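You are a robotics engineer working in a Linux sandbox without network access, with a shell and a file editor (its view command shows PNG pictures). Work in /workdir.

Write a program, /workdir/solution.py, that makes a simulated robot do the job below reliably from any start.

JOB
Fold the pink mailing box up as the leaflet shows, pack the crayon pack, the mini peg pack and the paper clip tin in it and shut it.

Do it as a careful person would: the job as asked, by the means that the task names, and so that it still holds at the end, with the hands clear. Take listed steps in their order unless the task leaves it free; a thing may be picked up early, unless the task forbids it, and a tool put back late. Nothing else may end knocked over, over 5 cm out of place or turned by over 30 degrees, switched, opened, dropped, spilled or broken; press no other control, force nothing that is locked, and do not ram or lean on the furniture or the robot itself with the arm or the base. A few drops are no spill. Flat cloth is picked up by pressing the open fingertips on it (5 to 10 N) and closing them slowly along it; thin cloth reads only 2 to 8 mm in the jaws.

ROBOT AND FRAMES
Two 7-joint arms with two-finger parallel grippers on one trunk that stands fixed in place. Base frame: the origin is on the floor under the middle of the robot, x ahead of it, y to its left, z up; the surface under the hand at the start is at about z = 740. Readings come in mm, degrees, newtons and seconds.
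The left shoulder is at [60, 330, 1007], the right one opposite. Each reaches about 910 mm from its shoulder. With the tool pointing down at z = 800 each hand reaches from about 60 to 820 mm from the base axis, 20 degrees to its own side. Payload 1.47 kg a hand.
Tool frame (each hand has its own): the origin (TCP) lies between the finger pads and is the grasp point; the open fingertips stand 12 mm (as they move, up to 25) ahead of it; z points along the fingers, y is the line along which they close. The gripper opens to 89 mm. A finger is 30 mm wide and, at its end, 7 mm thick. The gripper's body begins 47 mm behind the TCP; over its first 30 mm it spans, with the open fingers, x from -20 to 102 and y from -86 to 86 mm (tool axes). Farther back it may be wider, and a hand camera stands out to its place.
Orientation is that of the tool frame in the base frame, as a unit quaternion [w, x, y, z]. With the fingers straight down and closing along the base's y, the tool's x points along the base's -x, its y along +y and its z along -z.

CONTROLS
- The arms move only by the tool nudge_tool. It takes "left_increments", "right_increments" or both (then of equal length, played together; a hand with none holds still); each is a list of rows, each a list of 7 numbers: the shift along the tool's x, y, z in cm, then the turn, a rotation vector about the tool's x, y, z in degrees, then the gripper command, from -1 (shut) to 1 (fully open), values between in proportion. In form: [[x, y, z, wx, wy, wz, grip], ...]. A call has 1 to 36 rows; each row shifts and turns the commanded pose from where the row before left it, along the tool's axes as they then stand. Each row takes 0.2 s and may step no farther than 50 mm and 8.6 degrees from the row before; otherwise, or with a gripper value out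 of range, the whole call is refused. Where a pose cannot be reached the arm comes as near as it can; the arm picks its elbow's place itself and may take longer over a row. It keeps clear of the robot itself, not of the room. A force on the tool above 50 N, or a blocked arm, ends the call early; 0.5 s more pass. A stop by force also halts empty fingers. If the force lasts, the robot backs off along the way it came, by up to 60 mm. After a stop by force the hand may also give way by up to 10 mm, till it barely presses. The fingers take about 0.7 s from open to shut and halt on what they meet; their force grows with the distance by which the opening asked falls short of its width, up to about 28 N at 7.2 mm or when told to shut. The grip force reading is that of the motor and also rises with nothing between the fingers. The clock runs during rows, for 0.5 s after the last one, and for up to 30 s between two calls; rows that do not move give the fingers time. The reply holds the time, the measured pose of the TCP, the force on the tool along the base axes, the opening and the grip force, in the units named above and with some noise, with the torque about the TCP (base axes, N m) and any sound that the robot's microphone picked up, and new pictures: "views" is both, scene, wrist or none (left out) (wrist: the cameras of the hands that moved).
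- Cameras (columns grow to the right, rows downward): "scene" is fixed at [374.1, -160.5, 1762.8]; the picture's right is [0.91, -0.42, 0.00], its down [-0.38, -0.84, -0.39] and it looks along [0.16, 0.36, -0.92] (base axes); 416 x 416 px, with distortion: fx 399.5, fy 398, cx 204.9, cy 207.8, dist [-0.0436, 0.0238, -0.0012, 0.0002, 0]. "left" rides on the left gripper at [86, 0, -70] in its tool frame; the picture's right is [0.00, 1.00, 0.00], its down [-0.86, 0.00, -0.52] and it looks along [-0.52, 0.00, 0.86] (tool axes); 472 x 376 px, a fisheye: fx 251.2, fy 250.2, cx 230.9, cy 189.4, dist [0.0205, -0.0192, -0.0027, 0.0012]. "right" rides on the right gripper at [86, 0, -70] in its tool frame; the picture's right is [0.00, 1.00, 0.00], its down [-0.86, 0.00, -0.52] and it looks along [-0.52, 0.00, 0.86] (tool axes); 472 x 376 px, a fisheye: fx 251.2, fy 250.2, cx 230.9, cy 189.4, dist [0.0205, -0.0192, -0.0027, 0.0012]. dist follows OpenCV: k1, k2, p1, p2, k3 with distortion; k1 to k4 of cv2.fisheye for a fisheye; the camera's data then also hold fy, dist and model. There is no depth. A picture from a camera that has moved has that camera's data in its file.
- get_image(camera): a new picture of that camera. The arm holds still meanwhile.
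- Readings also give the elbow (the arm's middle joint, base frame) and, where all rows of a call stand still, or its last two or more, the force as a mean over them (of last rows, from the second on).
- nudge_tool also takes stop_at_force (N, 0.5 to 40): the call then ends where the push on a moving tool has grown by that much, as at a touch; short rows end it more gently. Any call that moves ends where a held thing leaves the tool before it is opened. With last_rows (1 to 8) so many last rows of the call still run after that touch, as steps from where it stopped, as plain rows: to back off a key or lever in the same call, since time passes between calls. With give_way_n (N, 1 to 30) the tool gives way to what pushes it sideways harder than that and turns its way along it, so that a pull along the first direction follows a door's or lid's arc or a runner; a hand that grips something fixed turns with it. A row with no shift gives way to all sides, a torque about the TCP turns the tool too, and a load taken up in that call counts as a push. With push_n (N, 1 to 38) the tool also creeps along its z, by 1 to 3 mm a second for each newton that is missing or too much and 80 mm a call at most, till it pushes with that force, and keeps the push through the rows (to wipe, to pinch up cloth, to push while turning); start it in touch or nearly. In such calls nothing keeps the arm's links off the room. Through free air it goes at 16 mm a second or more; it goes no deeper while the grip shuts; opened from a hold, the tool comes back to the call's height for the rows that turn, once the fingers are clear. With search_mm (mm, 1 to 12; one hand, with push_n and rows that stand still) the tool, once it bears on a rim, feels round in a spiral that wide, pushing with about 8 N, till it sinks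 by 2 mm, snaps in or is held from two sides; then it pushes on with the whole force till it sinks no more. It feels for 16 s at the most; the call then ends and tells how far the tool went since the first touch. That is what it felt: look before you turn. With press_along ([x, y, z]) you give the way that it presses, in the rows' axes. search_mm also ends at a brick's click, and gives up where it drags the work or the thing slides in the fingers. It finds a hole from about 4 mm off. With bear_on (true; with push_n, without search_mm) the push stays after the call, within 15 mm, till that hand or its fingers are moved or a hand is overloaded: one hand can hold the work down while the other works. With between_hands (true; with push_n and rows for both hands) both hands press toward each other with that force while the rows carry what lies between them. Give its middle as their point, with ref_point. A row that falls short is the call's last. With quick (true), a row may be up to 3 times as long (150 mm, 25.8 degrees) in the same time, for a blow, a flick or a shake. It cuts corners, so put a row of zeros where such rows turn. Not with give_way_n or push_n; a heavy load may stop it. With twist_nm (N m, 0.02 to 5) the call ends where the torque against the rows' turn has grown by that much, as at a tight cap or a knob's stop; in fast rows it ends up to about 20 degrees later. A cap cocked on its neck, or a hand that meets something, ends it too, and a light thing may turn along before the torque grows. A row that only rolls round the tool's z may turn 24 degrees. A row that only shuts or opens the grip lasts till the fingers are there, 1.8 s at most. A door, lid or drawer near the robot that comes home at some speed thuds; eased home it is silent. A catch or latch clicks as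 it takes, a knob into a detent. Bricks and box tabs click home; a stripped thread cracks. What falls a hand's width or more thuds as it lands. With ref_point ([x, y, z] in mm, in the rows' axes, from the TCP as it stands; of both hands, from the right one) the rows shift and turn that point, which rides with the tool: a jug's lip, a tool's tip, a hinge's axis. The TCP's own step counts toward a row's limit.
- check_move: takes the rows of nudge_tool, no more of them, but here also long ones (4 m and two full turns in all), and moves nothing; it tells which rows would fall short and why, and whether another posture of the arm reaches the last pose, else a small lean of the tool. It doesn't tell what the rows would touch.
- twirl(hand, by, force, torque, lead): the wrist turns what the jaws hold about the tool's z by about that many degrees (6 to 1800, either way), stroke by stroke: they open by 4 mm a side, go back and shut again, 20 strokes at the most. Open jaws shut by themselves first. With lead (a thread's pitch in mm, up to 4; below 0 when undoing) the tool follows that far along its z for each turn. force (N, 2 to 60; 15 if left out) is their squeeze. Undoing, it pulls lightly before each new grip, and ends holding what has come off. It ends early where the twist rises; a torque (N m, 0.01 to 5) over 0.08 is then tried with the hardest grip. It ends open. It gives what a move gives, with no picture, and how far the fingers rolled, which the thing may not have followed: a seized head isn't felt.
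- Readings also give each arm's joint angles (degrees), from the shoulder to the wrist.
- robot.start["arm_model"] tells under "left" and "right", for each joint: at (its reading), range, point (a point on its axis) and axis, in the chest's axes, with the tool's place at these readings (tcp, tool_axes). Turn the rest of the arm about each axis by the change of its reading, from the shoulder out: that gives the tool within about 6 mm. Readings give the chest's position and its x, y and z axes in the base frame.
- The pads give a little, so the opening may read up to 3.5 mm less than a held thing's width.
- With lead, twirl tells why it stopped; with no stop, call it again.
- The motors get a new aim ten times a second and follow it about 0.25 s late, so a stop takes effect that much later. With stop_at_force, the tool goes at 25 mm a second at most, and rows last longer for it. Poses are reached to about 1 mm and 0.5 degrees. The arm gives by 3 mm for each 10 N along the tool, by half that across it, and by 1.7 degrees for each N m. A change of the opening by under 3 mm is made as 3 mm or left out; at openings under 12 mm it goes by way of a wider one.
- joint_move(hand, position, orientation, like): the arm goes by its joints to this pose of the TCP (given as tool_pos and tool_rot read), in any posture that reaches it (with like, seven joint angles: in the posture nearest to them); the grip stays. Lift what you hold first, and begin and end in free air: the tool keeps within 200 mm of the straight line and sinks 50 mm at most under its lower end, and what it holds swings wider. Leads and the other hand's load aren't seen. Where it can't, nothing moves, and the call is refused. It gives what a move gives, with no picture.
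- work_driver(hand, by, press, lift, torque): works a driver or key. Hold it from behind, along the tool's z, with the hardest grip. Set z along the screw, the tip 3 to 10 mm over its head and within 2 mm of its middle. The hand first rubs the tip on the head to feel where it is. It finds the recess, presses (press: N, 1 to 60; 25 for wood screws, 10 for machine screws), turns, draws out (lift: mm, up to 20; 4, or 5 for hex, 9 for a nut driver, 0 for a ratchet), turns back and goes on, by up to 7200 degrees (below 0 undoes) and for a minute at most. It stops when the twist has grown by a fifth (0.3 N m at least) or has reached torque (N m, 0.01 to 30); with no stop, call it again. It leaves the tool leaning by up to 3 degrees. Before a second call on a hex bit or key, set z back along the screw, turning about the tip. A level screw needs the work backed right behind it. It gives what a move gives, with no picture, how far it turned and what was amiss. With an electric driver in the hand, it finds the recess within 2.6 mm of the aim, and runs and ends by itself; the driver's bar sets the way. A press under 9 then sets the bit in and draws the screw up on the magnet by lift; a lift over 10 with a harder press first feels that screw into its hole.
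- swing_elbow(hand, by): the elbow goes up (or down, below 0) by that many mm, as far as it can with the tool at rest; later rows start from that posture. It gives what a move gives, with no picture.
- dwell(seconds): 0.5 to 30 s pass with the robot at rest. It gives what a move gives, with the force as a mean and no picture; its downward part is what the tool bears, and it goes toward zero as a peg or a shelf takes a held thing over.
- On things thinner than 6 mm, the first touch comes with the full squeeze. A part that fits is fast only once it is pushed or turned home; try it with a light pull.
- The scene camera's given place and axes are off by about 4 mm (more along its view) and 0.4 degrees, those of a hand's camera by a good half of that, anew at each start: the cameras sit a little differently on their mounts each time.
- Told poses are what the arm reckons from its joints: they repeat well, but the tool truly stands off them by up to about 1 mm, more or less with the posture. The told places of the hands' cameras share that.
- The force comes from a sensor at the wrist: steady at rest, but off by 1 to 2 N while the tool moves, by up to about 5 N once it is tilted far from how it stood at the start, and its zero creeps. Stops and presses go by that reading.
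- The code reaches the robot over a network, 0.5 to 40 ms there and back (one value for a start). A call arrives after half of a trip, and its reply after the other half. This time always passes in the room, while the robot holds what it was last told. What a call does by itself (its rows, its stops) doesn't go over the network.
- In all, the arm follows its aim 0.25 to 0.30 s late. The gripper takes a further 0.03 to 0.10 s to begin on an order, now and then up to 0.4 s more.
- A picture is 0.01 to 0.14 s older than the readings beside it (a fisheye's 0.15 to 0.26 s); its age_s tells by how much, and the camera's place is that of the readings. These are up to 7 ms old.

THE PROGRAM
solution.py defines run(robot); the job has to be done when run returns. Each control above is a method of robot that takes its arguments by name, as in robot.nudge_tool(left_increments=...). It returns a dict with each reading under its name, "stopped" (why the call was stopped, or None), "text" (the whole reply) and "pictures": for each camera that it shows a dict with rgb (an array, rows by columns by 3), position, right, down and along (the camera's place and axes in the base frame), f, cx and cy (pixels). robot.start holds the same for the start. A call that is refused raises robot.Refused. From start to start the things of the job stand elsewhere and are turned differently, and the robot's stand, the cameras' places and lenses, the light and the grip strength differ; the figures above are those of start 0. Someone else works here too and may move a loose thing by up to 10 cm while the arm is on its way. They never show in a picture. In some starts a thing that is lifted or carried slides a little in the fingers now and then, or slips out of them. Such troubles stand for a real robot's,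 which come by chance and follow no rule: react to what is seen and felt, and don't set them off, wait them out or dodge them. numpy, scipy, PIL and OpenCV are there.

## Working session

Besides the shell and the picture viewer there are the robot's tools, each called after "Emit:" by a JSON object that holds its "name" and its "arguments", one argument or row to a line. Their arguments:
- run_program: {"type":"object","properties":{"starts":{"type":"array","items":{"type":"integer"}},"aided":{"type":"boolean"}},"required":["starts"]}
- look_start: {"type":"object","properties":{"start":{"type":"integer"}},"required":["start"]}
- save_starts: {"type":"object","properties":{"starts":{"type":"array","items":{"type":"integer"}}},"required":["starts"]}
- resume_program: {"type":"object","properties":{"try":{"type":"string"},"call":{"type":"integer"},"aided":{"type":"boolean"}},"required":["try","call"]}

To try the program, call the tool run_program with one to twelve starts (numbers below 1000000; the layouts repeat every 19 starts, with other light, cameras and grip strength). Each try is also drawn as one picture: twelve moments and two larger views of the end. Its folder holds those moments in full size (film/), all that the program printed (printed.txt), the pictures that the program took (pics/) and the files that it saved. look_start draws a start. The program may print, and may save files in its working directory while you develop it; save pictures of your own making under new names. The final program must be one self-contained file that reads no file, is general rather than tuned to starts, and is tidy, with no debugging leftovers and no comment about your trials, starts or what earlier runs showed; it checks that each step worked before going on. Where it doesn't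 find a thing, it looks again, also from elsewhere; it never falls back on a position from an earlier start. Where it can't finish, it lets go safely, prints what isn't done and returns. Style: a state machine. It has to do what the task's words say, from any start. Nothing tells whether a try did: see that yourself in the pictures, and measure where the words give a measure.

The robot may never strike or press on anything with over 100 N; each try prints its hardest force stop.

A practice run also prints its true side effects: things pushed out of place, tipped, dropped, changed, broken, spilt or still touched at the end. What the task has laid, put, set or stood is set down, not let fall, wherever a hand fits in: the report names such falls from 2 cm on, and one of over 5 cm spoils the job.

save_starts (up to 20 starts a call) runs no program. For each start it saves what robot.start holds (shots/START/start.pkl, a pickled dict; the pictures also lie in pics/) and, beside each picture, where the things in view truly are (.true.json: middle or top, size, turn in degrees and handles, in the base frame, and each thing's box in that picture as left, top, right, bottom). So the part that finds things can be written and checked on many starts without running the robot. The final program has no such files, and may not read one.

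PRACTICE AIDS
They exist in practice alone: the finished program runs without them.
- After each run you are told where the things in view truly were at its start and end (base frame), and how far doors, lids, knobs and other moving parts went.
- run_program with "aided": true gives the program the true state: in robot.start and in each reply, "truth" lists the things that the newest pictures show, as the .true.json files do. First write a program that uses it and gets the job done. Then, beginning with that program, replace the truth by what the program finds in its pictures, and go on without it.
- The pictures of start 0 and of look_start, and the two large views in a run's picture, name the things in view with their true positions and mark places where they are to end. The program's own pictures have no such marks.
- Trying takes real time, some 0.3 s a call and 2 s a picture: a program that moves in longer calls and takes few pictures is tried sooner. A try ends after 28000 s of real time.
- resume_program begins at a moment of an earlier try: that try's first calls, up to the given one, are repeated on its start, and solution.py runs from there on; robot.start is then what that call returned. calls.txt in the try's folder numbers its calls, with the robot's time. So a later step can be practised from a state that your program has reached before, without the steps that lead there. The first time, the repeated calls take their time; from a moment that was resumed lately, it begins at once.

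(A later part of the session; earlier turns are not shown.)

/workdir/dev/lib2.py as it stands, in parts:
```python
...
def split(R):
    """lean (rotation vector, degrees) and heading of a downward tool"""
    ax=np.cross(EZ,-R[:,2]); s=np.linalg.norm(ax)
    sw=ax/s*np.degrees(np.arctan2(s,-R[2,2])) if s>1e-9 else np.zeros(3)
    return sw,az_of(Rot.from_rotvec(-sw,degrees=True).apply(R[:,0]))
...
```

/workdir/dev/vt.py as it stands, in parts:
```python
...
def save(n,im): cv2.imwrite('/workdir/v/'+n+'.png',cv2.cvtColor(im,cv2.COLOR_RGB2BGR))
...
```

View /workdir/runs/099_start154/film.png

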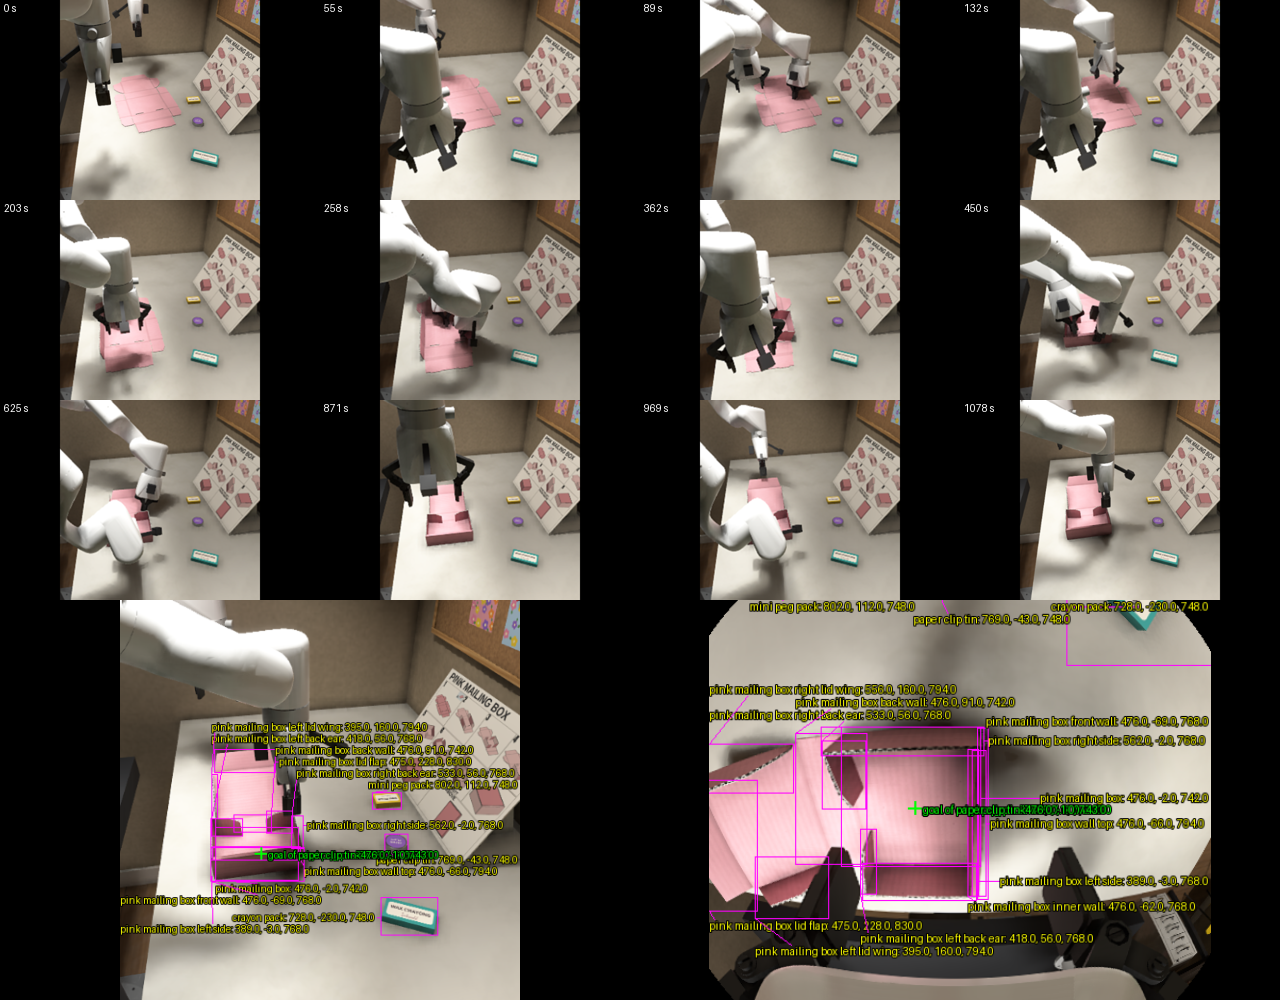

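```bash
cd /workdir; ls runs/099_start154/pics/*.png | xargs -n1 basename | sed 's/.png//' | tail -76 | tr '\n' ' '; echo; grep get_image runs/099_start154/calls.txt | tail -76 | awk '{printf "%s ", $1}'; echo; cat mk.py; sed -n '120,200p' src/z_debug.py; cat dev/ls.sh dev/ed.py
```

```text
178_left 179_right 189_left 190_right 196_left 197_right 213_left 214_right 263_right 265_right 273_left 274_right 289_left 290_right 305_left 306_right 321_left 322_right 330_left 331_right 333_left 334_right 345_left 346_right 359_right 361_right 371_left 372_right 379_left 380_right 382_left 383_right 385_left 386_right 399_right 401_right 411_left 412_right 419_left 420_right 422_left 423_right 425_left 426_right 439_right 441_right 450_left 451_right 459_left 460_right 462_left 463_right 465_left 466_right 479_right 481_right 490_left 491_right 498_left 499_right 501_left 502_right 504_left 505_right 518_right 520_right 529_left 530_right 538_left 539_right 541_left 542_right 544_left 545_right 557_right 559_right 
147 148 157 158 164 165 179 180 226 228 235 236 250 251 265 266 280 281 289 290 292 293 303 304 316 318 327 328 335 336 338 339 341 342 354 356 365 366 373 374 376 377 379 380 392 394 403 404 411 412 414 415 417 418 430 432 441 442 449 450 452 453 455 456 468 470 479 480 487 488 490 491 493 494 506 508 
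#!/usr/bin/env python3
"""mk.py [final] [KEY=value ...] [resume=run/sNNN] [extra=file]"""
import sys,pickle,py_compile,re
src=''.join(open('/workdir/src/%s.py'%f).read().rstrip('\n')+'\n\n\n' for f in ('a_head','b_model','c_vision','d_arms','e_plan','f_job')).rstrip('\n')+'\n'
if 'final' not in sys.argv:
    o=dict(CHEAT=0,DUMP=1,GAPS=1,VERBOSE=0,JOINTS=0,STOP_AT=None,HALT_ON_TROUBLE=0,RESUME=None); extra=''
    for a in sys.argv[1:]:
        k,v=a.split('=',1)
        if k=='resume': o['RESUME']=pickle.load(open('/workdir/runs/%s.pkl'%v,'rb'))
        elif k=='extra': extra+=open('/workdir/dev/'+v).read()
        else: o[k]=int(v) if v.isdigit() else v
    o['STATES']=sorted(set(re.findall(r"return '(\w+)'",src))-{'left'}|{'survey','recover'})
    src+=''.join('%s = %s\n'%(k,re.sub(r'np\.float64\(([^)]*)\)',r'\1',repr(v))) for k,v in o.items())+extra+open('/workdir/src/z_debug.py').read()
open('/workdir/solution.py','w').write(src); py_compile.compile('/workdir/solution.py',doraise=True); import runpy; runpy.run_path('/workdir/solution.py'); print('built',len(src.split('\n')))
    return r
Arms.move = move
def save_state(job):
    d = dict(box=job.box and (*job.box.origin[:2], job.box.angle), leaflet=job.leaflet and (*job.leaflet.origin[:2], job.leaflet.angle), edge=job.edge and (*job.edge.origin[:2], job.edge.angle),
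             angles=job.angles, holds=job.holds, things=[(t.frame and (*t.frame.origin[:2], t.frame.angle), t.floor) for t in job.things], packed=[t.packed for t in job.things], task=job.task, unsure=sorted(job.unsure), locked=sorted(job.locked),
             cams={h: (c.mount.tolist(), None if c.white is None else c.white.tolist()) for h, c in job.arms.cameras.items()},
             widths={h: job.arms.aim[h][2] for h in OTHER}, state=Dev.state, calls=Dev.calls, truth=Dev.truth)
    pickle.dump(d, open('s%03d.pkl' % Dev.calls, 'wb'))
def load_state(job, d):
    job.box, job.leaflet, job.edge = (Frame(*d[k]) if d[k] else None for k in ('box', 'leaflet', 'edge')); job.angles = d['angles']; job.holds = d['holds']
    for t, (f, fl) in zip(job.things, d['things']): t.frame, t.floor = f and Frame(*f), fl
    for t, p in zip(job.things, d.get('packed', ())): t.packed = p
    job.task = d.get('task', d['state']); job.unsure = set(d.get('unsure', ())); job.locked = set(d.get('locked', ()))
    for h, (m, w) in d['cams'].items():
        job.arms.cameras[h].mount = np.array(m); job.arms.cameras[h].white = w and np.array(w, np.float32); job.arms.aim[h] = (*job.arms.aim[h][:2], d['widths'][h])
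    Dev.calls = d['calls']; Dev.truth = {**d['truth'], **Dev.truth}
class Halt(Exception): pass
def wrap_state(name):
    f = getattr(Job, name)
    def g(s):
        if RESUME and Dev.job is None:
            Dev.job = s; load_state(s, RESUME); return RESUME['state']
        Dev.job = s; Dev.state = name
        if name == STOP_AT: raise Halt
        if DUMP: save_state(s)
        say('==', name, 't=%d' % Dev.clock, tangles() if 'pink mailing box' in Dev.truth else '')
        try: return f(s)
        except Trouble as e:
            say('TROUBLE', name, e)
            if HALT_ON_TROUBLE: raise Halt
            raise
    setattr(Job, name, g)
for _n in STATES: wrap_state(_n)
_run = run
def run(robot):
    try: _run(Spy(robot))
    except Halt: pass
    say('END', Dev.state, 't=%d' % Dev.clock, tangles() if 'pink mailing box' in Dev.truth else '', loud=True)
#!/bin/bash
# one summary per start: troubles, stops, gaps, bad measurements, clicks
for d in /workdir/runs/$1*; do echo "## ${d##*/} $(tail -1 $d/log.txt | cut -c1-22) clicks@$(grep -i click $d/log.txt | awk '{printf "%s,",$1}')"; grep -E 'TROUBLE|STOP|GAP|NOT SEEN|miss [1-9][0-9]' $d/log.txt | grep -v 'left the tool;.*zzz' | sed -E 's/ +/ /g' | cut -c1-120 | head -${2:-6}; done
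def sub(f,old,new,n=1):
    s=open(f).read(); assert s.count(old)>=1,(f,old); open(f,'w').write(s.replace(old,new,n))
def between(f,a,b,new):
    s=open(f).read(); i=s.index(a); j=s.index(b,i) if b else len(s); open(f,'w').write(s[:i]+new+s[j:])
A,B,V,D,P,J,Z=['/workdir/src/%s.py'%n for n in ('a_head','b_model','c_vision','d_arms','e_plan','f_job','z_debug')]
```

```bash
cd /workdir && cat > dev/pm.py <<'E'
import sys
from PIL import Image, ImageDraw
run=sys.argv[1]; ps=sys.argv[2:]; n=3 if len(ps)<=9 else 4
W,H=(472,376) if n==3 else (378,300)
m=Image.new('RGB',(W*n,H*((len(ps)+n-1)//n)))
for i,p in enumerate(ps):
    r,p=p.split(':') if ':' in p else (run,p)
    im=Image.open(f'runs/{r}/pics/{p}.png').convert('RGB').resize((W,H)); ImageDraw.Draw(im).text((5,5),r+' '+p,fill=(255,255,0)); m.paste(im,(i%n*W,i//n*H))
m.save('v/a.png')
E
python3 dev/pm.py 099_start154 263_right 265_right 333_left 334_right 345_left 346_right 359_right 361_right 382_left; sed -n '284,320p' runs/099_start154/calls.txt | tr '\n' ';'; sed -n '/def fold_back_ears/,/def fold_wings/p' solution.py
```

```text
284 612.8 s nudge_tool;285 613.6 s nudge_tool;286 614.9 s nudge_tool;287 616.3 s nudge_tool;288 617.7 s nudge_tool;289 617.7 s get_image;290 617.7 s get_image;291 621.1 s nudge_tool;292 621.1 s get_image;293 621.1 s get_image;294 625.0 s nudge_tool;295 628.0 s nudge_tool;296 633.5 s dwell;297 635.8 s nudge_tool;298 639.0 s nudge_tool;299 642.6 s nudge_tool;300 648.1 s dwell;301 650.4 s nudge_tool;302 654.4 s nudge_tool;303 654.4 s get_image;304 654.4 s get_image;305 659.9 s nudge_tool;306 661.6 s nudge_tool;307 663.4 s nudge_tool;308 668.4 s nudge_tool;309 670.9 s dwell;310 673.0 s nudge_tool;311 674.8 s nudge_tool;312 675.8 s nudge_tool;313 679.6 s nudge_tool;314 681.1 s nudge_tool;315 685.7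 s nudge_tool;316 685.7 s get_image;317 689.9 s nudge_tool;318 690.0 s get_image;319 692.0 s nudge_tool;320 692.7 s nudge_tool;    def fold_back_ears(self):
        self.fold_ears(-1)
        return 'raise_front'

    def hold_from_behind(self):
        self.hold(BACK_HAND, (-34, 0, CARD), downward(180, 180, 25))
        self.inspect(FRONT_HAND, 130)

    def raise_front(self):
        """Stands the sides upright, then lifts the front wall by the inner wall's edge."""
        arms, hand = self.arms, FRONT_HAND
        self.hold_from_behind()
        for sign in (1, -1):
            outside, upright, off = (self.box.pose((0, sign * y, 36), downward(0), SHUT_TIP) for y in (128, 98, 110))
            self.travel(hand, *outside, 0)
            arms.move(hand, [upright, STILL, off], step=6)
            self.angles[side(sign)] = 79
        self.inspect(hand, 130)
        fold, wall = Fold(hand, 'inner wall', 0, 90), PANELS['front wall']
        self.expect({'front wall': 46})
        self.scoop(fold, 58, 13)

        def lifting(front, inner):
            ray = wall.ray(front + inner)
            edge = wall.hinge + 60 * wall.ray(front) + 50.5 * ray + CARD / 2 * wall.ray(front + inner - 90)
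            return fold.at(self.box, edge + 16 * (fold.slanted[:, 2] if front + inner < 66 else -ray))

        way = [lifting(0, 30), lifting(8, 38), lifting(16, 45)] + [lifting(a, 50) for a in steps(16, 88, 9)]
        arms.move(hand, way, step=8)
        arms.wait(3)
        away = [fold.at(self.box, vec(135, 0, z)) for z in (100, 125)]
        arms.move(hand, [lifting(angle, 50) for angle in (70, 55, 40)] + away, step=12)
        self.angles.update({'wall top': 3, 'inner wall': 20})
        self.inspect(hand, 150, 190)
        self.need('front wall', 30)
        return 'roll_front'

    def press_back_ears(self):
        """Draws both sides upright by their back ears; that lowers the front ears out of the way."""
        stages = [(-65, 85, 89), *np.linspace((-65, 66, 89), (-60, 41, 62), 10)]
        rot = downward(180, 180, 10)
        poses = [(*self.box.pose((x, 0, z), rot, (0, 0, tip(width))), width) for x, z, width in stages]
        self.unload(BACK_HAND)
        self.arms.move(BACK_HAND, [self.box.pose((-40, 0, 85), downward(180, 180, 25), SHUT_TIP), *poses[:2]])
        self.arms.move(BACK_HAND, poses[2:] + [STILL] * 2)

    def roll_front(self):
        """Rolls the inner wall over the ears and pinches the double wall."""
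        arms, hand, wall = self.arms, FRONT_HAND, PANELS['front wall']

        def straddling(point, lean, width):
            rot = downward(90, 0, lean)
            return *self.box.pose((point[0], 28, point[2]), rot, fingertip(rot, width, -EX)), width

        def rolling(angle, off=0):
            """A fingertip gives way to a push on its back, so the hand leans to take the card on its pad."""
            hinge = vec(np.interp(angle, (120, 200), (65, 62)), 0, np.interp(angle, (120, 200), (62, 59)))
            point = hinge + np.interp(angle, (120, 200), (41, 38)) * wall.ray(angle) + CARD / 2 * wall.ray(angle - 90)
            lean, outer = np.interp(angle, (130, 190, 240), (50, 22, 0)), np.interp(angle, (180, 200), (76, 70.5))
            return straddling(point + off * EX, lean, max(13, (outer - point[0]) / cos(lean)))

        if BACK_HAND not in self.holds:
            self.hold_from_behind()
        if self.angles['inner wall'] < 45:
            way = [straddling(wall.hinge + 97 * wall.ray(angle), 50, 50) for angle in range(38, 91, 13)]
            way += [rolling(angle) for angle in (125, 135, 145)]
        else:
            way = [rolling(155, 55)]
        self.travel(hand, *way[0])
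        arms.move(hand, way + [rolling(angle) for angle in range(155, 186, 10)], step=8)
        self.press_back_ears()
        for angle in range(200, 271, 10):
            arms.move(hand, [rolling(angle)] * 2, step=4)
            for _ in range(6):
                if arms.force(hand)[2] > 22:
                    arms.wait(1)
        if arms.width(hand) > 24:
            raise Trouble('the inner wall does not go down')
        arms.move(hand, [self.box.pose((EAR_HINGE, 28, 20), downward(90, 90, 20), SHUT_TIP)], angle=5)
        arms.grip(hand, 8)
        return 'lock_front'

    def lock_front(self):
        """Presses on the top of the pinched wall till its tabs click into the bottom, and then home.

        The pinching fingers help by sliding down. A hard press is aimed a little inward, since the
        leaning hand would else tip the box.
        """
        arms, hand, heard = self.arms, BACK_HAND, ''
        top, rot = self.box.pose((63, -42, 58), downward(180, -150, 22), SHUT_TIP)
        inward = self.box.axes @ downward(180, -150, -19)[:, 2]
        arms.shift(hand, 45 * EZ, step=10)
        arms.arrive(hand, [(*self.box.pose((-40, -20, 85), downward(180, 180, 25), SHUT_TIP), 0)])
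        for direction, forces in ((-EZ, (12, 20, 28)), (inward, (24, 36, 36, 36))):
            arms.arrive(hand, [(top + 28 * EZ, rot)], step=20)
            self.touch_down(hand, top, 12)
            for force in forces:
                if 'click' not in heard:
                    arms.push(hand, [STILL] * 5, force, direction, bear_on=True)
                    heard += arms.reply['text']
                if 'click' not in heard:
                    arms.move(FRONT_HAND, [(arms.aim[FRONT_HAND][0] - 3.5 * EZ, None), STILL, STILL], step=2)
                    heard += arms.reply['text']
        arms.grip(FRONT_HAND, 18)
        for force in (16, 30):
            arms.push(hand, [STILL] * 5, force, inward, bear_on=True)
        arms.move(hand, [(top + 40 * EZ, rot)], step=10)
        arms.arrive(hand, [(self.box.world((-50, -40, 135)), rot)])
        arms.grip(FRONT_HAND, 40)
        self.angles.update(LOCKED)
        self.expect({'front wall': 90})
        self.look_round()
        self.need('front wall', 75)
        self.angles.update(LOCKED)
        self.locked = set(LOCKED)
        return 'fold_wings'

    def fold_wings(self):
```

View /workdir/v/a.png

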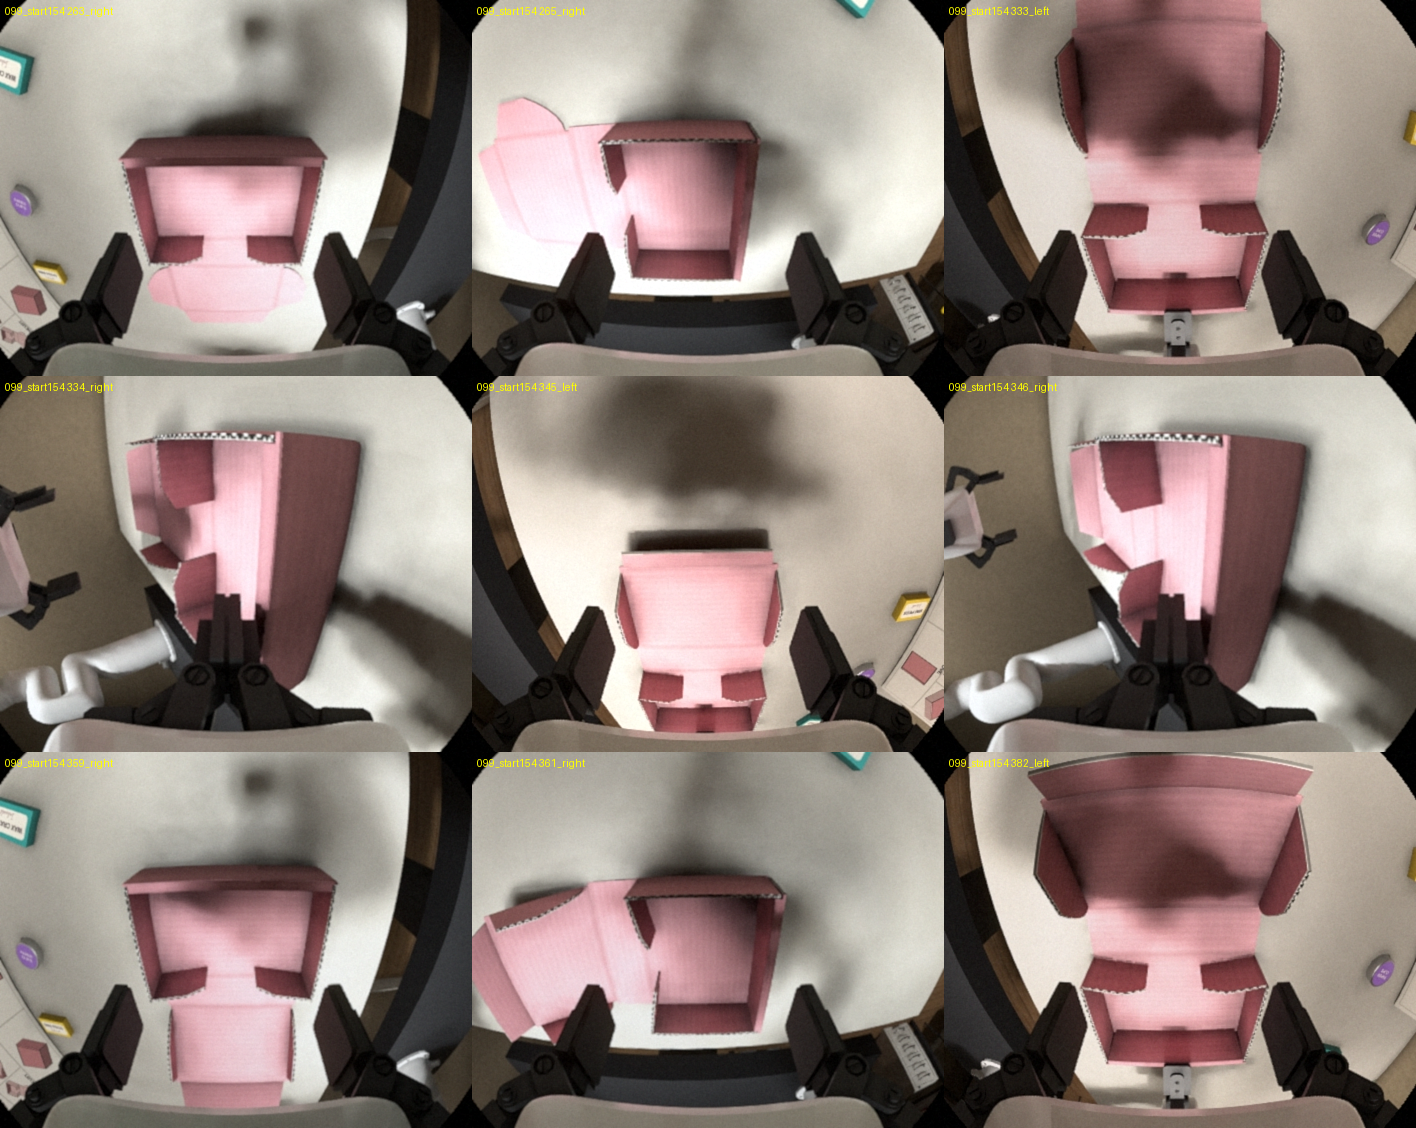

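```bash
cd /workdir && ./mk.py STOP_AT=pack HALT_ON_TROUBLE=1
```

```text
built 1950
```

Emit:
{"name": "run_program", "arguments": {
  "starts": [154],
  "aided": true
}}

```text
start 154: the program ran to its end; ended at 663 s after 306 calls; force stops 0; side effects: none; picture: runs/100_start154/film.png
truly, at the start (base frame, mm): pink mailing box middle [573.0, 132.0, 741.0], turned 7.0 degrees; crayon pack middle [728.0, -230.0, 748.0], turned -30.0 degrees; pink mailing box inside top [573.0, 134.0, 743.0], turned 7.0 degrees; mini peg pack middle [802.0, 112.0, 748.0], turned 176.0 degrees; paper clip tin middle [769.0, -43.0, 748.0], turned 158.0 degrees; pink mailing box lid middle [550.0, 312.0, 741.0], turned to -0.0 degrees (shut 90.0, open 0.0); pink mailing box lid flap middle [540.0, 395.0, 741.0], turned to 0.0 degrees (shut 90.0, open 0.0); pink mailing box right lid wing middle [651.0, 328.0, 741.0], turned to 0.0 degrees (shut 90.0, open 0.0); pink mailing box back wall middle [561.0, 225.0, 741.0], turned to -0.0 degrees (shut 90.0, open 0.0); pink mailing box left lid wing middle [449.0, 303.0, 741.0], turned to 0.0 degrees (shut 90.0, open 0.0); pink mailing box right back ear middle [674.0, 238.0, 741.0], turned to 0.0 degrees (shut 90.0, open 0.0); pink mailing box left back ear middle [449.0, 210.0, 741.0], turned to 0.0 degrees (shut 90.0, open 0.0); pink mailing box right side middle [685.0, 146.0, 741.0], turned to -0.0 degrees (shut 90.0, open 0.0); pink mailing box left side middle [461.0, 118.0, 741.0], turned to -0.0 degrees (shut 90.0, open 0.0); pink mailing box left front ear middle [472.0, 26.0, 741.0], turned to -0.0 degrees (shut 90.0, open 0.0); pink mailing box inner wall middle [592.0, -19.0, 741.0], turned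 to -0.0 degrees (shut 90.0, open 0.0)
truly, at the end (base frame, mm): pink mailing box middle [479.0, -47.0, 741.0], turned -1.0 degrees; crayon pack middle [728.0, -230.0, 748.0], turned -30.0 degrees; pink mailing box inside top [479.0, -45.0, 743.0], turned -1.0 degrees; mini peg pack middle [802.0, 112.0, 748.0], turned 176.0 degrees; paper clip tin middle [769.0, -43.0, 748.0], turned 158.0 degrees; pink mailing box wall top middle [477.0, -111.0, 794.0], turned to 92.4 degrees (shut 90.0, open 0.0); pink mailing box right side middle [565.0, -49.0, 768.0], turned to 90.3 degrees (shut 90.0, open 0.0); pink mailing box inner wall middle [477.0, -107.0, 768.0], turned to 86.9 degrees (shut 90.0, open 0.0); pink mailing box front wall middle [477.0, -114.0, 768.0], turned to 89.5 degrees (shut 90.0, open 0.0); pink mailing box right back ear middle [538.0, 10.0, 768.0], turned to 99.8 degrees (shut 90.0, open 0.0); pink mailing box right lid wing middle [564.0, 102.0, 825.0], turned to 92.3 degrees (shut 90.0, open 0.0); pink mailing box back wall middle [481.0, 41.0, 757.0], turned to 35.0 degrees (shut 90.0, open 0.0); pink mailing box lid flap middle [484.0, 167.0, 865.0], turned to 45.3 degrees (shut 90.0, open 0.0); pink mailing box left back ear middle [423.0, 17.0, 768.0], turned to 90.9 degrees (shut 90.0, open 0.0); pink mailing box left side middle [393.0, -45.0, 768.0], turned to 90.5 degrees (shut 90.0, open 0.0); pink mailing box lid middle [483.0, 113.0, 807.0], turned to 0.3 degrees (shut 90.0, open 0.0)
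truly, parts that move: pink mailing box lid turns from 90 (shut) to 0 (open) degrees: -0 at the start, -0.4 to 10.2 on the way, 0.3 at the end; pink mailing box lid flap turns from 90 (shut) to 0 (open) degrees: 0 at the start, 0 to 88.8 on the way, 45.3 at the end; pink mailing box right lid wing turns from 90 (shut) to 0 (open) degrees: 0 at the start, 0 to 157.2 on the way, 92.3 at the end; pink mailing box back wall turns from 90 (shut) to 0 (open) degrees: -0 at the start, -1.5 to 35.1 on the way, 35 at the end; pink mailing box left lid wing turns from 90 (shut) to 0 (open) degrees: 0 at the start, 0 to 159.4 on the way, 93.9 at the end; pink mailing box right back ear turns from 90 (shut) to 0 (open) degrees: 0 at the start, -1.2 to 169 on the way, 99.8 at the end; pink mailing box left back ear turns from 90 (shut) to 0 (open) degrees: 0 at the start, -2.2 to 158.3 on the way, 90.9 at the end; pink mailing box right side turns from 90 (shut) to 0 (open) degrees: -0 at the start, -0 to 134.9 on the way, 90.3 at the end
306 END pack t=663 S+=90 S-=90 FE+=90 FE-=90 BE+=100 BE-=91 W+=92 W-=94 F=45 BW=35 FW=90 WT=92 IW=87
```

```bash
cd /workdir && tail -22 runs/100_start154/log.txt | cut -c1-200; ls runs/100_start154/s*.pkl | tail -4; tail -26 runs/100_start154/calls.txt | tr '\n' ';'; for r in runs/089_*; do grep "== pack" $r/log.txt | head -1 | cut -c1-120; done; sed -n '/    def hold(/,/    def scoop/p' solution.py
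```

```text
195 == lock_front t=443 S+=92 S-=92 FE+=90 FE-=90 BE+=91 BE-=91 FW=91 WT=49 IW=125
202      r [66.4 38.6 45.6] off 7 F [ 3.9 -2.6  6.8] w 9.6 
204      r [67.  39.6 43.8] off 9 F [ 4.3 -1.6  8.5] w 9.6 
206     heard: click, click
206      r [67.5 40.6 41. ] off 10 F [ 5.2 -1.3 10.2] w 10.0 
213      l [ 48.7 -49.8  96.8] off 25 F [-0.   0.2 -0.3] w 0.0 
213         [57, 17, -7, 125, 20, 19, 120] reach 242 
220  m19 err [ 0.9 -0.1 -0.7] moved [1.9 1.3] 0.6 FW 91/90 
220 == fold_wings t=485 S+=91 S-=91 FE+=90 FE-=90 BE+=91 BE-=91 FW=90 WT=93 IW=86
228  m20 err [-0.5 -2.2 -0.7] moved [-2.9  2.7] 0.5 
232   scoop W+ 7.3
243  m21 err [-0.6 -1.5 -0.7] moved [-0.1  3.2] 1.0 W+ 95/92 
247   scoop W- 6.8
258  m22 err [-0.6 -1.1 -0.6] moved [ 0.1 -0.7] -0.3 W- 98/94 
262   scoop F 8.2
273  m23 err [-1.7 -1.3 -0.7] moved [0.6 1.1] 0.6 F 47/45 
273 == raise_back t=591 S+=91 S-=91 FE+=90 FE-=90 BE+=91 BE-=91 W+=92 W-=94 F=45 FW=90 WT=92 IW=87
282  m24 err [ 2.2 -0.6 -0.7] moved [ 4.4 -2.1] 1.0 
285  m25 err [ 1.6 -0.4 -1.1] moved [-2.1  0.6] 0.7 BE+ 86/91 BE- 87/91 F 39/45 
292  m26 err [ 2.3 -0.8 -0.7] moved [-1.9  1.2] 1.1 BE+ 75/100 F 41/45 
306  m27 err [ 0.5 -0.8 -1. ] moved [-2.4  0.7] 0.9 BE+ 77/100 F 41/45 BW 35/35 
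306 END pack t=663 S+=90 S-=90 FE+=90 FE-=90 BE+=100 BE-=91 W+=92 W-=94 F=45 BW=35 FW=90 WT=92 IW=87
runs/100_start154/s180.pkl
runs/100_start154/s195.pkl
runs/100_start154/s220.pkl
runs/100_start154/s273.pkl
281 605.5 s get_image;282 605.5 s get_image;283 609.3 s nudge_tool;284 609.3 s get_image;285 609.3 s get_image;286 613.1 s nudge_tool;287 615.9 s nudge_tool;288 621.4 s dwell;289 623.7 s nudge_tool;290 626.9 s nudge_tool;291 626.9 s get_image;292 627.0 s get_image;293 632.2 s nudge_tool;294 634.1 s nudge_tool;295 635.9 s nudge_tool;296 640.9 s nudge_tool;297 643.4 s dwell;298 645.6 s nudge_tool;299 648.1 s nudge_tool;300 649.1 s nudge_tool;301 652.9 s nudge_tool;302 654.4 s nudge_tool;303 659.0 s nudge_tool;304 659.0 s get_image;305 663.2 s nudge_tool;306 663.3 s get_image;324 == pack t=700 S+=90 S-=91 FE+=90 FE-=90 BE+=90 BE-=91 W+=94 W-=94 F=46 BW=34 FW=90 WT=92 IW=87
317 == pack t=678 S+=90 S-=91 FE+=90 FE-=90 BE+=89 BE-=91 W+=95 W-=93 F=45 BW=34 FW=90 WT=92 IW=87
313 == pack t=659 S+=90 S-=90 FE+=90 FE-=90 BE+=90 BE-=91 W+=93 W-=93 F=45 BW=34 FW=90 WT=93 IW=86
303 == pack t=651 S+=89 S-=89 FE+=90 FE-=90 BE+=91 BE-=91 W+=95 W-=94 F=45 BW=33 FW=90 WT=89 IW=90
326 == pack t=711 S+=90 S-=90 FE+=90 FE-=90 BE+=99 BE-=100 W+=93 W-=93 F=44 BW=34 FW=90 WT=92 IW=87
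310 == pack t=667 S+=91 S-=90 FE+=90 FE-=90 BE+=91 BE-=91 W+=93 W-=99 F=44 BW=34 FW=90 WT=92 IW=87
313 == pack t=666 S+=89 S-=91 FE+=90 FE-=90 BE+=90 BE-=92 W+=94 W-=94 F=44 BW=34 FW=90 WT=91 IW=88
307 == pack t=657 S+=90 S-=91 FE+=90 FE-=90 BE+=90 BE-=90 W+=95 W-=92 F=45 BW=34 FW=90 WT=92 IW=87
    def hold(self, hand, point, rot, force=30):
        """Bears down on the card with shut fingertips, and keeps doing so."""
        if self.holds.get(hand) != point:
            position, rot = pressing(self.box, point, rot)
            self.rest(OTHER[hand])
            self.travel(hand, position + 25 * EZ, rot, 0)
            self.touch_down(hand, position)
            for share in (0.5, 1):
                self.arms.push(hand, [STILL] * 4, share * force, -EZ, bear_on=True)
            self.holds[hand] = point
            if self.arms.force(hand)[2] < force / 2:
                raise Trouble('the %s hand slips off the card' % hand)

    def scoop(self, fold, top=52, force=10):
```

```bash
cd /workdir && ./mk.py STOP_AT=pack HALT_ON_TROUBLE=1 VERBOSE=1 resume=100_start154/s273
```

```text
built 1950
```

Emit:
{"name": "resume_program", "arguments": {
  "try": "100_start154",
  "call": 273,
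  "aided": true
}}

```text
start 154: the program ran to its end; ended at 677 s after 37 calls; force stops 0; side effects: none; picture: runs/101_start154/film.png
truly, at the start (base frame, mm): pink mailing box middle [573.0, 132.0, 741.0], turned 7.0 degrees; crayon pack middle [728.0, -230.0, 748.0], turned -30.0 degrees; pink mailing box inside top [573.0, 134.0, 743.0], turned 7.0 degrees; mini peg pack middle [802.0, 112.0, 748.0], turned 176.0 degrees; paper clip tin middle [769.0, -43.0, 748.0], turned 158.0 degrees; pink mailing box lid middle [550.0, 312.0, 741.0], turned to -0.0 degrees (shut 90.0, open 0.0); pink mailing box lid flap middle [540.0, 395.0, 741.0], turned to 0.0 degrees (shut 90.0, open 0.0); pink mailing box right lid wing middle [651.0, 328.0, 741.0], turned to 0.0 degrees (shut 90.0, open 0.0); pink mailing box back wall middle [561.0, 225.0, 741.0], turned to -0.0 degrees (shut 90.0, open 0.0); pink mailing box left lid wing middle [449.0, 303.0, 741.0], turned to 0.0 degrees (shut 90.0, open 0.0); pink mailing box right back ear middle [674.0, 238.0, 741.0], turned to 0.0 degrees (shut 90.0, open 0.0); pink mailing box left back ear middle [449.0, 210.0, 741.0], turned to 0.0 degrees (shut 90.0, open 0.0); pink mailing box right side middle [685.0, 146.0, 741.0], turned to -0.0 degrees (shut 90.0, open 0.0); pink mailing box left side middle [461.0, 118.0, 741.0], turned to -0.0 degrees (shut 90.0, open 0.0); pink mailing box left front ear middle [472.0, 26.0, 741.0], turned to -0.0 degrees (shut 90.0, open 0.0); pink mailing box inner wall middle [592.0, -19.0, 741.0], turned to -0.0 degrees (shut 90.0, open 0.0)
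truly, at the end (base frame, mm): pink mailing box middle [479.0, -47.0, 741.0], turned -1.0 degrees; crayon pack middle [728.0, -230.0, 748.0], turned -30.0 degrees; pink mailing box inside top [479.0, -46.0, 743.0], turned -1.0 degrees; mini peg pack middle [802.0, 112.0, 748.0], turned 176.0 degrees; paper clip tin middle [769.0, -43.0, 748.0], turned 158.0 degrees; pink mailing box wall top middle [477.0, -111.0, 794.0], turned to 92.3 degrees (shut 90.0, open 0.0); pink mailing box right side middle [565.0, -50.0, 768.0], turned to 90.3 degrees (shut 90.0, open 0.0); pink mailing box inner wall middle [477.0, -107.0, 768.0], turned to 86.9 degrees (shut 90.0, open 0.0); pink mailing box right back ear middle [538.0, 9.0, 768.0], turned to 100.5 degrees (shut 90.0, open 0.0); pink mailing box front wall middle [477.0, -114.0, 768.0], turned to 89.5 degrees (shut 90.0, open 0.0); pink mailing box right lid wing middle [564.0, 102.0, 826.0], turned to 92.3 degrees (shut 90.0, open 0.0); pink mailing box back wall middle [481.0, 41.0, 757.0], turned to 35.3 degrees (shut 90.0, open 0.0); pink mailing box lid flap middle [484.0, 166.0, 865.0], turned to 45.3 degrees (shut 90.0, open 0.0); pink mailing box left back ear middle [423.0, 13.0, 768.0], turned to 98.5 degrees (shut 90.0, open 0.0); pink mailing box left side middle [392.0, -45.0, 768.0], turned to 90.3 degrees (shut 90.0, open 0.0); pink mailing box lid middle [483.0, 113.0, 808.0], turned to 0.3 degrees (shut 90.0, open 0.0)
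truly, parts that move: pink mailing box lid turns from 90 (shut) to 0 (open) degrees: -0 at the start, -0.4 to 9.9 on the way, 0.3 at the end; pink mailing box lid flap turns from 90 (shut) to 0 (open) degrees: 0 at the start, 0 to 88.8 on the way, 45.3 at the end; pink mailing box right lid wing turns from 90 (shut) to 0 (open) degrees: 0 at the start, 0 to 157.2 on the way, 92.3 at the end; pink mailing box back wall turns from 90 (shut) to 0 (open) degrees: -0 at the start, -1.5 to 35.3 on the way, 35.3 at the end; pink mailing box left lid wing turns from 90 (shut) to 0 (open) degrees: 0 at the start, 0 to 159.4 on the way, 93.8 at the end; pink mailing box right back ear turns from 90 (shut) to 0 (open) degrees: 0 at the start, -1.2 to 169.3 on the way, 100.5 at the end; pink mailing box left back ear turns from 90 (shut) to 0 (open) degrees: 0 at the start, -2.2 to 166.6 on the way, 98.5 at the end; pink mailing box right side turns from 90 (shut) to 0 (open) degrees: -0 at the start, -0 to 134.9 on the way, 90.3 at the end
310 END pack t=676 S+=90 S-=90 FE+=90 FE-=90 BE+=100 BE-=98 W+=92 W-=94 F=45 BW=35 FW=90 WT=92 IW=87
```

```bash
cd /workdir && tail -32 runs/101_start154/log.txt | sed -E 's/S\+=9. S-=9. FE\+=90 FE-=90//; s/FW=.*//; s/ +/ /g' | cut -c1-200
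```

```text
274 l [-380.6 -65.9 219.6] off 1 F [0.6 0.1 0.3] w 88.8 BE+=91 BE-=91 W+=92 W-=94 F=45 
275 r [-131.6 -6.5 38.5] off 22 F [-0.4 -0.7 0.8] w 0.0 BE+=91 BE-=91 W+=92 W-=94 F=45 
275 [45, 31, -2, 110, 30, 28, 109] reach 182 
276 r [74. 0. 99.1] off 0 F [-1.1 -1.5 2.6] w 0.0 BE+=91 BE-=91 W+=92 W-=94 F=45 
277 r [74.2 0.1 80.8] off 0 F [-1.1 -1.5 2.7] w 0.0 BE+=91 BE-=91 W+=92 W-=94 F=45 
278 r [73.3 0.2 74.9] off 9 F [-1. -1.4 3. ] w 0.0 BE+=91 BE-=91 W+=92 W-=94 F=45 
279 r [73. 0.2 74.7] off 0 F [-0.3 -3.9 9.7] w 0.0 BE+=91 BE-=91 W+=92 W-=94 F=45 
280 r [72.6 0.5 74.5] off 1 F [-0.1 -6.6 18.9] w 0.0 BE+=91 BE-=91 W+=92 W-=94 F=45 
282 m01 err [ 2.4 -0.4 -0.6] moved [ 4.4 -2.1] 1.0 
283 l [-129.6 -0.1 149.8] off 0 F [0.6 0.3 0.2] w 88.8 BE+=91 BE-=91 W+=92 W-=94 F=45 
285 m02 err [ 2. 0.2 -1. ] moved [-2.4 0.4] 0.6 BE+ 86/91 BE- 86/91 F 38/45 
286 l [-103.4 71.2 42.6] off 1 F [0.1 0.4 0.4] w 0.0 BE+=91 BE-=91 W+=92 W-=94 F=45 
287 l [-46.5 63.1 44.7] off 1 F [ 0.4 -0.9 0.7] w 0.0 BE+=169 BE-=91 W+=92 W-=94 F=45 
289 l [-104.7 70.8 42.9] off 1 F [0.3 0.1 0. ] w 0.0 BE+=100 BE-=91 W+=92 W-=94 F=45 
290 l [-103.9 -71.2 42.3] off 1 F [-0.3 0.1 0.1] w 0.0 BE+=100 BE-=91 W+=92 W-=94 F=45 
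291 l [-46. -63.6 45.4] off 1 F [-0.5 0.6 -0.1] w 0.0 BE+=100 BE-=167 W+=92 W-=94 F=45 
293 l [-104.4 -70.9 43.4] off 1 F [-0.1 0.1 0.3] w 0.0 BE+=100 BE-=99 W+=92 W-=94 F=45 
294 l [-289.3 0.5 150.4] off 1 F [0. 0. 0.5] w 88.8 BE+=100 BE-=99 W+=92 W-=94 F=45 
296 m03 err [ 2.4 -0.5 -0.6] moved [-2.4 0.6] 1.0 BE+ 68/100 BE- 98/99 
297 l [-295.7 0.1 65.3] off 0 F [0.2 0.1 0. ] w 32.0 BE+=100 BE-=99 W+=92 W-=94 F=45 
298 l [-265.6 0.3 41.9] off 0 F [-0.1 0.2 0.1] w 32.0 BE+=100 BE-=99 W+=92 W-=94 F=45 
299 l [-266.9 -0. 42.1] off 1 F [-2.3 -0.2 0.5] w 3.2 BE+=100 BE-=99 W+=92 W-=94 F=59 
300 l [-42.5 1.5 211.8] off 2 F [-0.5 4.1 0.7] w 3.2 BE+=100 BE-=99 W+=92 W-=94 F=40 L=10 
302 l [-170.5 0.3 181.7] off 1 F [-1.1 -0.4 2.2] w 3.2 BE+=100 BE-=99 W+=92 W-=94 F=49 L=4 
303 l [-170.6 0.3 181.8] off 1 F [-0.1 0.2 0.3] w 40.0 BE+=100 BE-=99 W+=92 W-=94 F=47 
304 l [-160.2 0.6 230.6] off 1 F [0.2 0. 0.3] w 40.0 BE+=100 BE-=98 W+=92 W-=94 F=45 
305 l [-386.5 -61.6 219.6] off 1 F [-0.3 -0.1 0.6] w 88.8 BE+=100 BE-=98 W+=92 W-=94 F=45 BW=35 
306 r [66.8 1.4 97. ] off 8 F [-1.3 -1.4 2.5] w 0.0 BE+=100 BE-=98 W+=92 W-=94 F=45 BW=35 
307 r [ 60.5 -0.1 169.9] off 1 F [-0.4 -0.2 -0.2] w 88.8 BE+=100 BE-=98 W+=92 W-=94 F=45 BW=35 
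309 r [ 20.4 69.7 170.4] off 1 F [-0.3 -0.3 -0.1] w 88.8 BE+=100 BE-=98 W+=92 W-=94 F=45 BW=35 
310 m04 err [ 0.1 -0.1 -0.5] moved [-1.8 0.5] 0.5 BE+ 68/100 BW 35/35 
310 END pack t=676 BE+=100 BE-=98 W+=92 W-=94 F=45 BW=35 
```

```bash
cd /workdir && cat > dev/peek.py <<'E'
def run(robot):
    s = robot.start
    print({k: s[k] for k in s if 'tool_pos' in k or 'contact_force' in k or 'width' in k})
    seen = {}
    for cam in ('scene', 'left', 'right'):
        for t in robot.get_image(camera=cam).get('truth', []):
            seen[t['name'].replace('pink mailing box ', '')] = t.get('now', (t['centre'], t.get('tilt')))
    print(seen)
E
cp dev/peek.py solution.py
```

```text
(no output)
```

Emit:
{"name": "resume_program", "arguments": {
  "try": "099_start154",
  "call": 309,
  "aided": true
}}

```text
start 154: the program crashed; ended at 671 s after 1 calls; force stops 0; side effects: parcel flap is still touched; parcel roll is still touched; picture: runs/102_start154/film.png
truly, at the start (base frame, mm): pink mailing box middle [573.0, 132.0, 741.0], turned 7.0 degrees; crayon pack middle [728.0, -230.0, 748.0], turned -30.0 degrees; pink mailing box inside top [573.0, 134.0, 743.0], turned 7.0 degrees; mini peg pack middle [802.0, 112.0, 748.0], turned 176.0 degrees; paper clip tin middle [769.0, -43.0, 748.0], turned 158.0 degrees; pink mailing box lid middle [550.0, 312.0, 741.0], turned to -0.0 degrees (shut 90.0, open 0.0); pink mailing box lid flap middle [540.0, 395.0, 741.0], turned to 0.0 degrees (shut 90.0, open 0.0); pink mailing box right lid wing middle [651.0, 328.0, 741.0], turned to 0.0 degrees (shut 90.0, open 0.0); pink mailing box back wall middle [561.0, 225.0, 741.0], turned to -0.0 degrees (shut 90.0, open 0.0); pink mailing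 box left lid wing middle [449.0, 303.0, 741.0], turned to 0.0 degrees (shut 90.0, open 0.0); pink mailing box right back ear middle [674.0, 238.0, 741.0], turned to 0.0 degrees (shut 90.0, open 0.0); pink mailing box left back ear middle [449.0, 210.0, 741.0], turned to 0.0 degrees (shut 90.0, open 0.0); pink mailing box right side middle [685.0, 146.0, 741.0], turned to -0.0 degrees (shut 90.0, open 0.0); pink mailing box left side middle [461.0, 118.0, 741.0], turned to -0.0 degrees (shut 90.0, open 0.0); pink mailing box left front ear middle [472.0, 26.0, 741.0], turned to -0.0 degrees (shut 90.0, open 0.0); pink mailing box inner wall middle [592.0, -19.0, 741.0], turned to -0.0 degrees (shut 90.0, open 0.0)
truly, at the end (base frame, mm): pink mailing box middle [475.0, -60.0, 758.0], turned -2.0 degrees; crayon pack middle [728.0, -230.0, 748.0], turned -30.0 degrees; pink mailing box inside top [475.0, -58.0, 760.0], turned -2.0 degrees; mini peg pack middle [802.0, 112.0, 748.0], turned 176.0 degrees; paper clip tin middle [769.0, -43.0, 748.0], turned 158.0 degrees; pink mailing box lid flap middle [477.0, 11.0, 936.0], turned to 30.3 degrees (shut 90.0, open 0.0); pink mailing box wall top middle [472.0, -134.0, 793.0], turned to 92.6 degrees (shut 90.0, open 0.0); pink mailing box inner wall middle [473.0, -124.0, 769.0], turned to 86.6 degrees (shut 90.0, open 0.0); pink mailing box front wall middle [473.0, -131.0, 767.0], turned to 90.1 degrees (shut 90.0, open 0.0); pink mailing box right front ear middle [530.0, -129.0, 768.0], turned to 89.7 degrees (shut 90.0, open 0.0); pink mailing box left front ear middle [416.0, -126.0, 768.0], turned to 89.7 degrees (shut 90.0, open 0.0); pink mailing box right side middle [561.0, -69.0, 784.0], turned to 90.4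 degrees (shut 90.0, open 0.0); pink mailing box left side middle [388.0, -63.0, 784.0], turned to 90.3 degrees (shut 90.0, open 0.0); pink mailing box lid middle [478.0, 39.0, 859.0], turned to 74.7 degrees (shut 90.0, open 0.0); pink mailing box right back ear middle [534.0, -12.0, 798.0], turned to 100.6 degrees (shut 90.0, open 0.0); pink mailing box left back ear middle [419.0, -8.0, 798.0], turned to 100.4 degrees (shut 90.0, open 0.0)
truly, parts that move: pink mailing box lid turns from 90 (shut) to 0 (open) degrees: -0 at the start, -0.1 to 74.7 on the way, 74.7 at the end; pink mailing box lid flap turns from 90 (shut) to 0 (open) degrees: 0 at the start, 0 to 87.5 on the way, 30.3 at the end; pink mailing box right lid wing turns from 90 (shut) to 0 (open) degrees: 0 at the start, 0 to 159.9 on the way, 93.8 at the end; pink mailing box back wall turns from 90 (shut) to 0 (open) degrees: -0 at the start, -0.8 to 0.2 on the way, -0.7 at the end; pink mailing box left lid wing turns from 90 (shut) to 0 (open) degrees: 0 at the start, 0 to 159.3 on the way, 93.7 at the end; pink mailing box right back ear turns from 90 (shut) to 0 (open) degrees: 0 at the start, -2.2 to 169.5 on the way, 100.6 at the end; pink mailing box left back ear turns from 90 (shut) to 0 (open) degrees: 0 at the start, -4.8 to 169 on the way, 100.4 at the end; pink mailing box right side turns from 90 (shut) to 0 (open) degrees: -0 at the start, -0 to 135.5 on the way, 90.4 at the end
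{'left_tool_pos': [480.6, -3.4, 951.7], 'left_contact_force': [2.1, 1.0, 0.8], 'left_width': 3.2, 'right_tool_pos': [476.0, -112.6, 796.0], 'right_contact_force': [-3.2, -1.4, 10.4], 'right_width': 0.0}
Traceback (most recent call last):
  File "solution.py", line 7, in run
    seen[t['name'].replace('pink mailing box ', '')] = t.get('now', (t['centre'], t.get('tilt')))
                                                                     ~^^^^^^^^^^
KeyError: 'centre'
```

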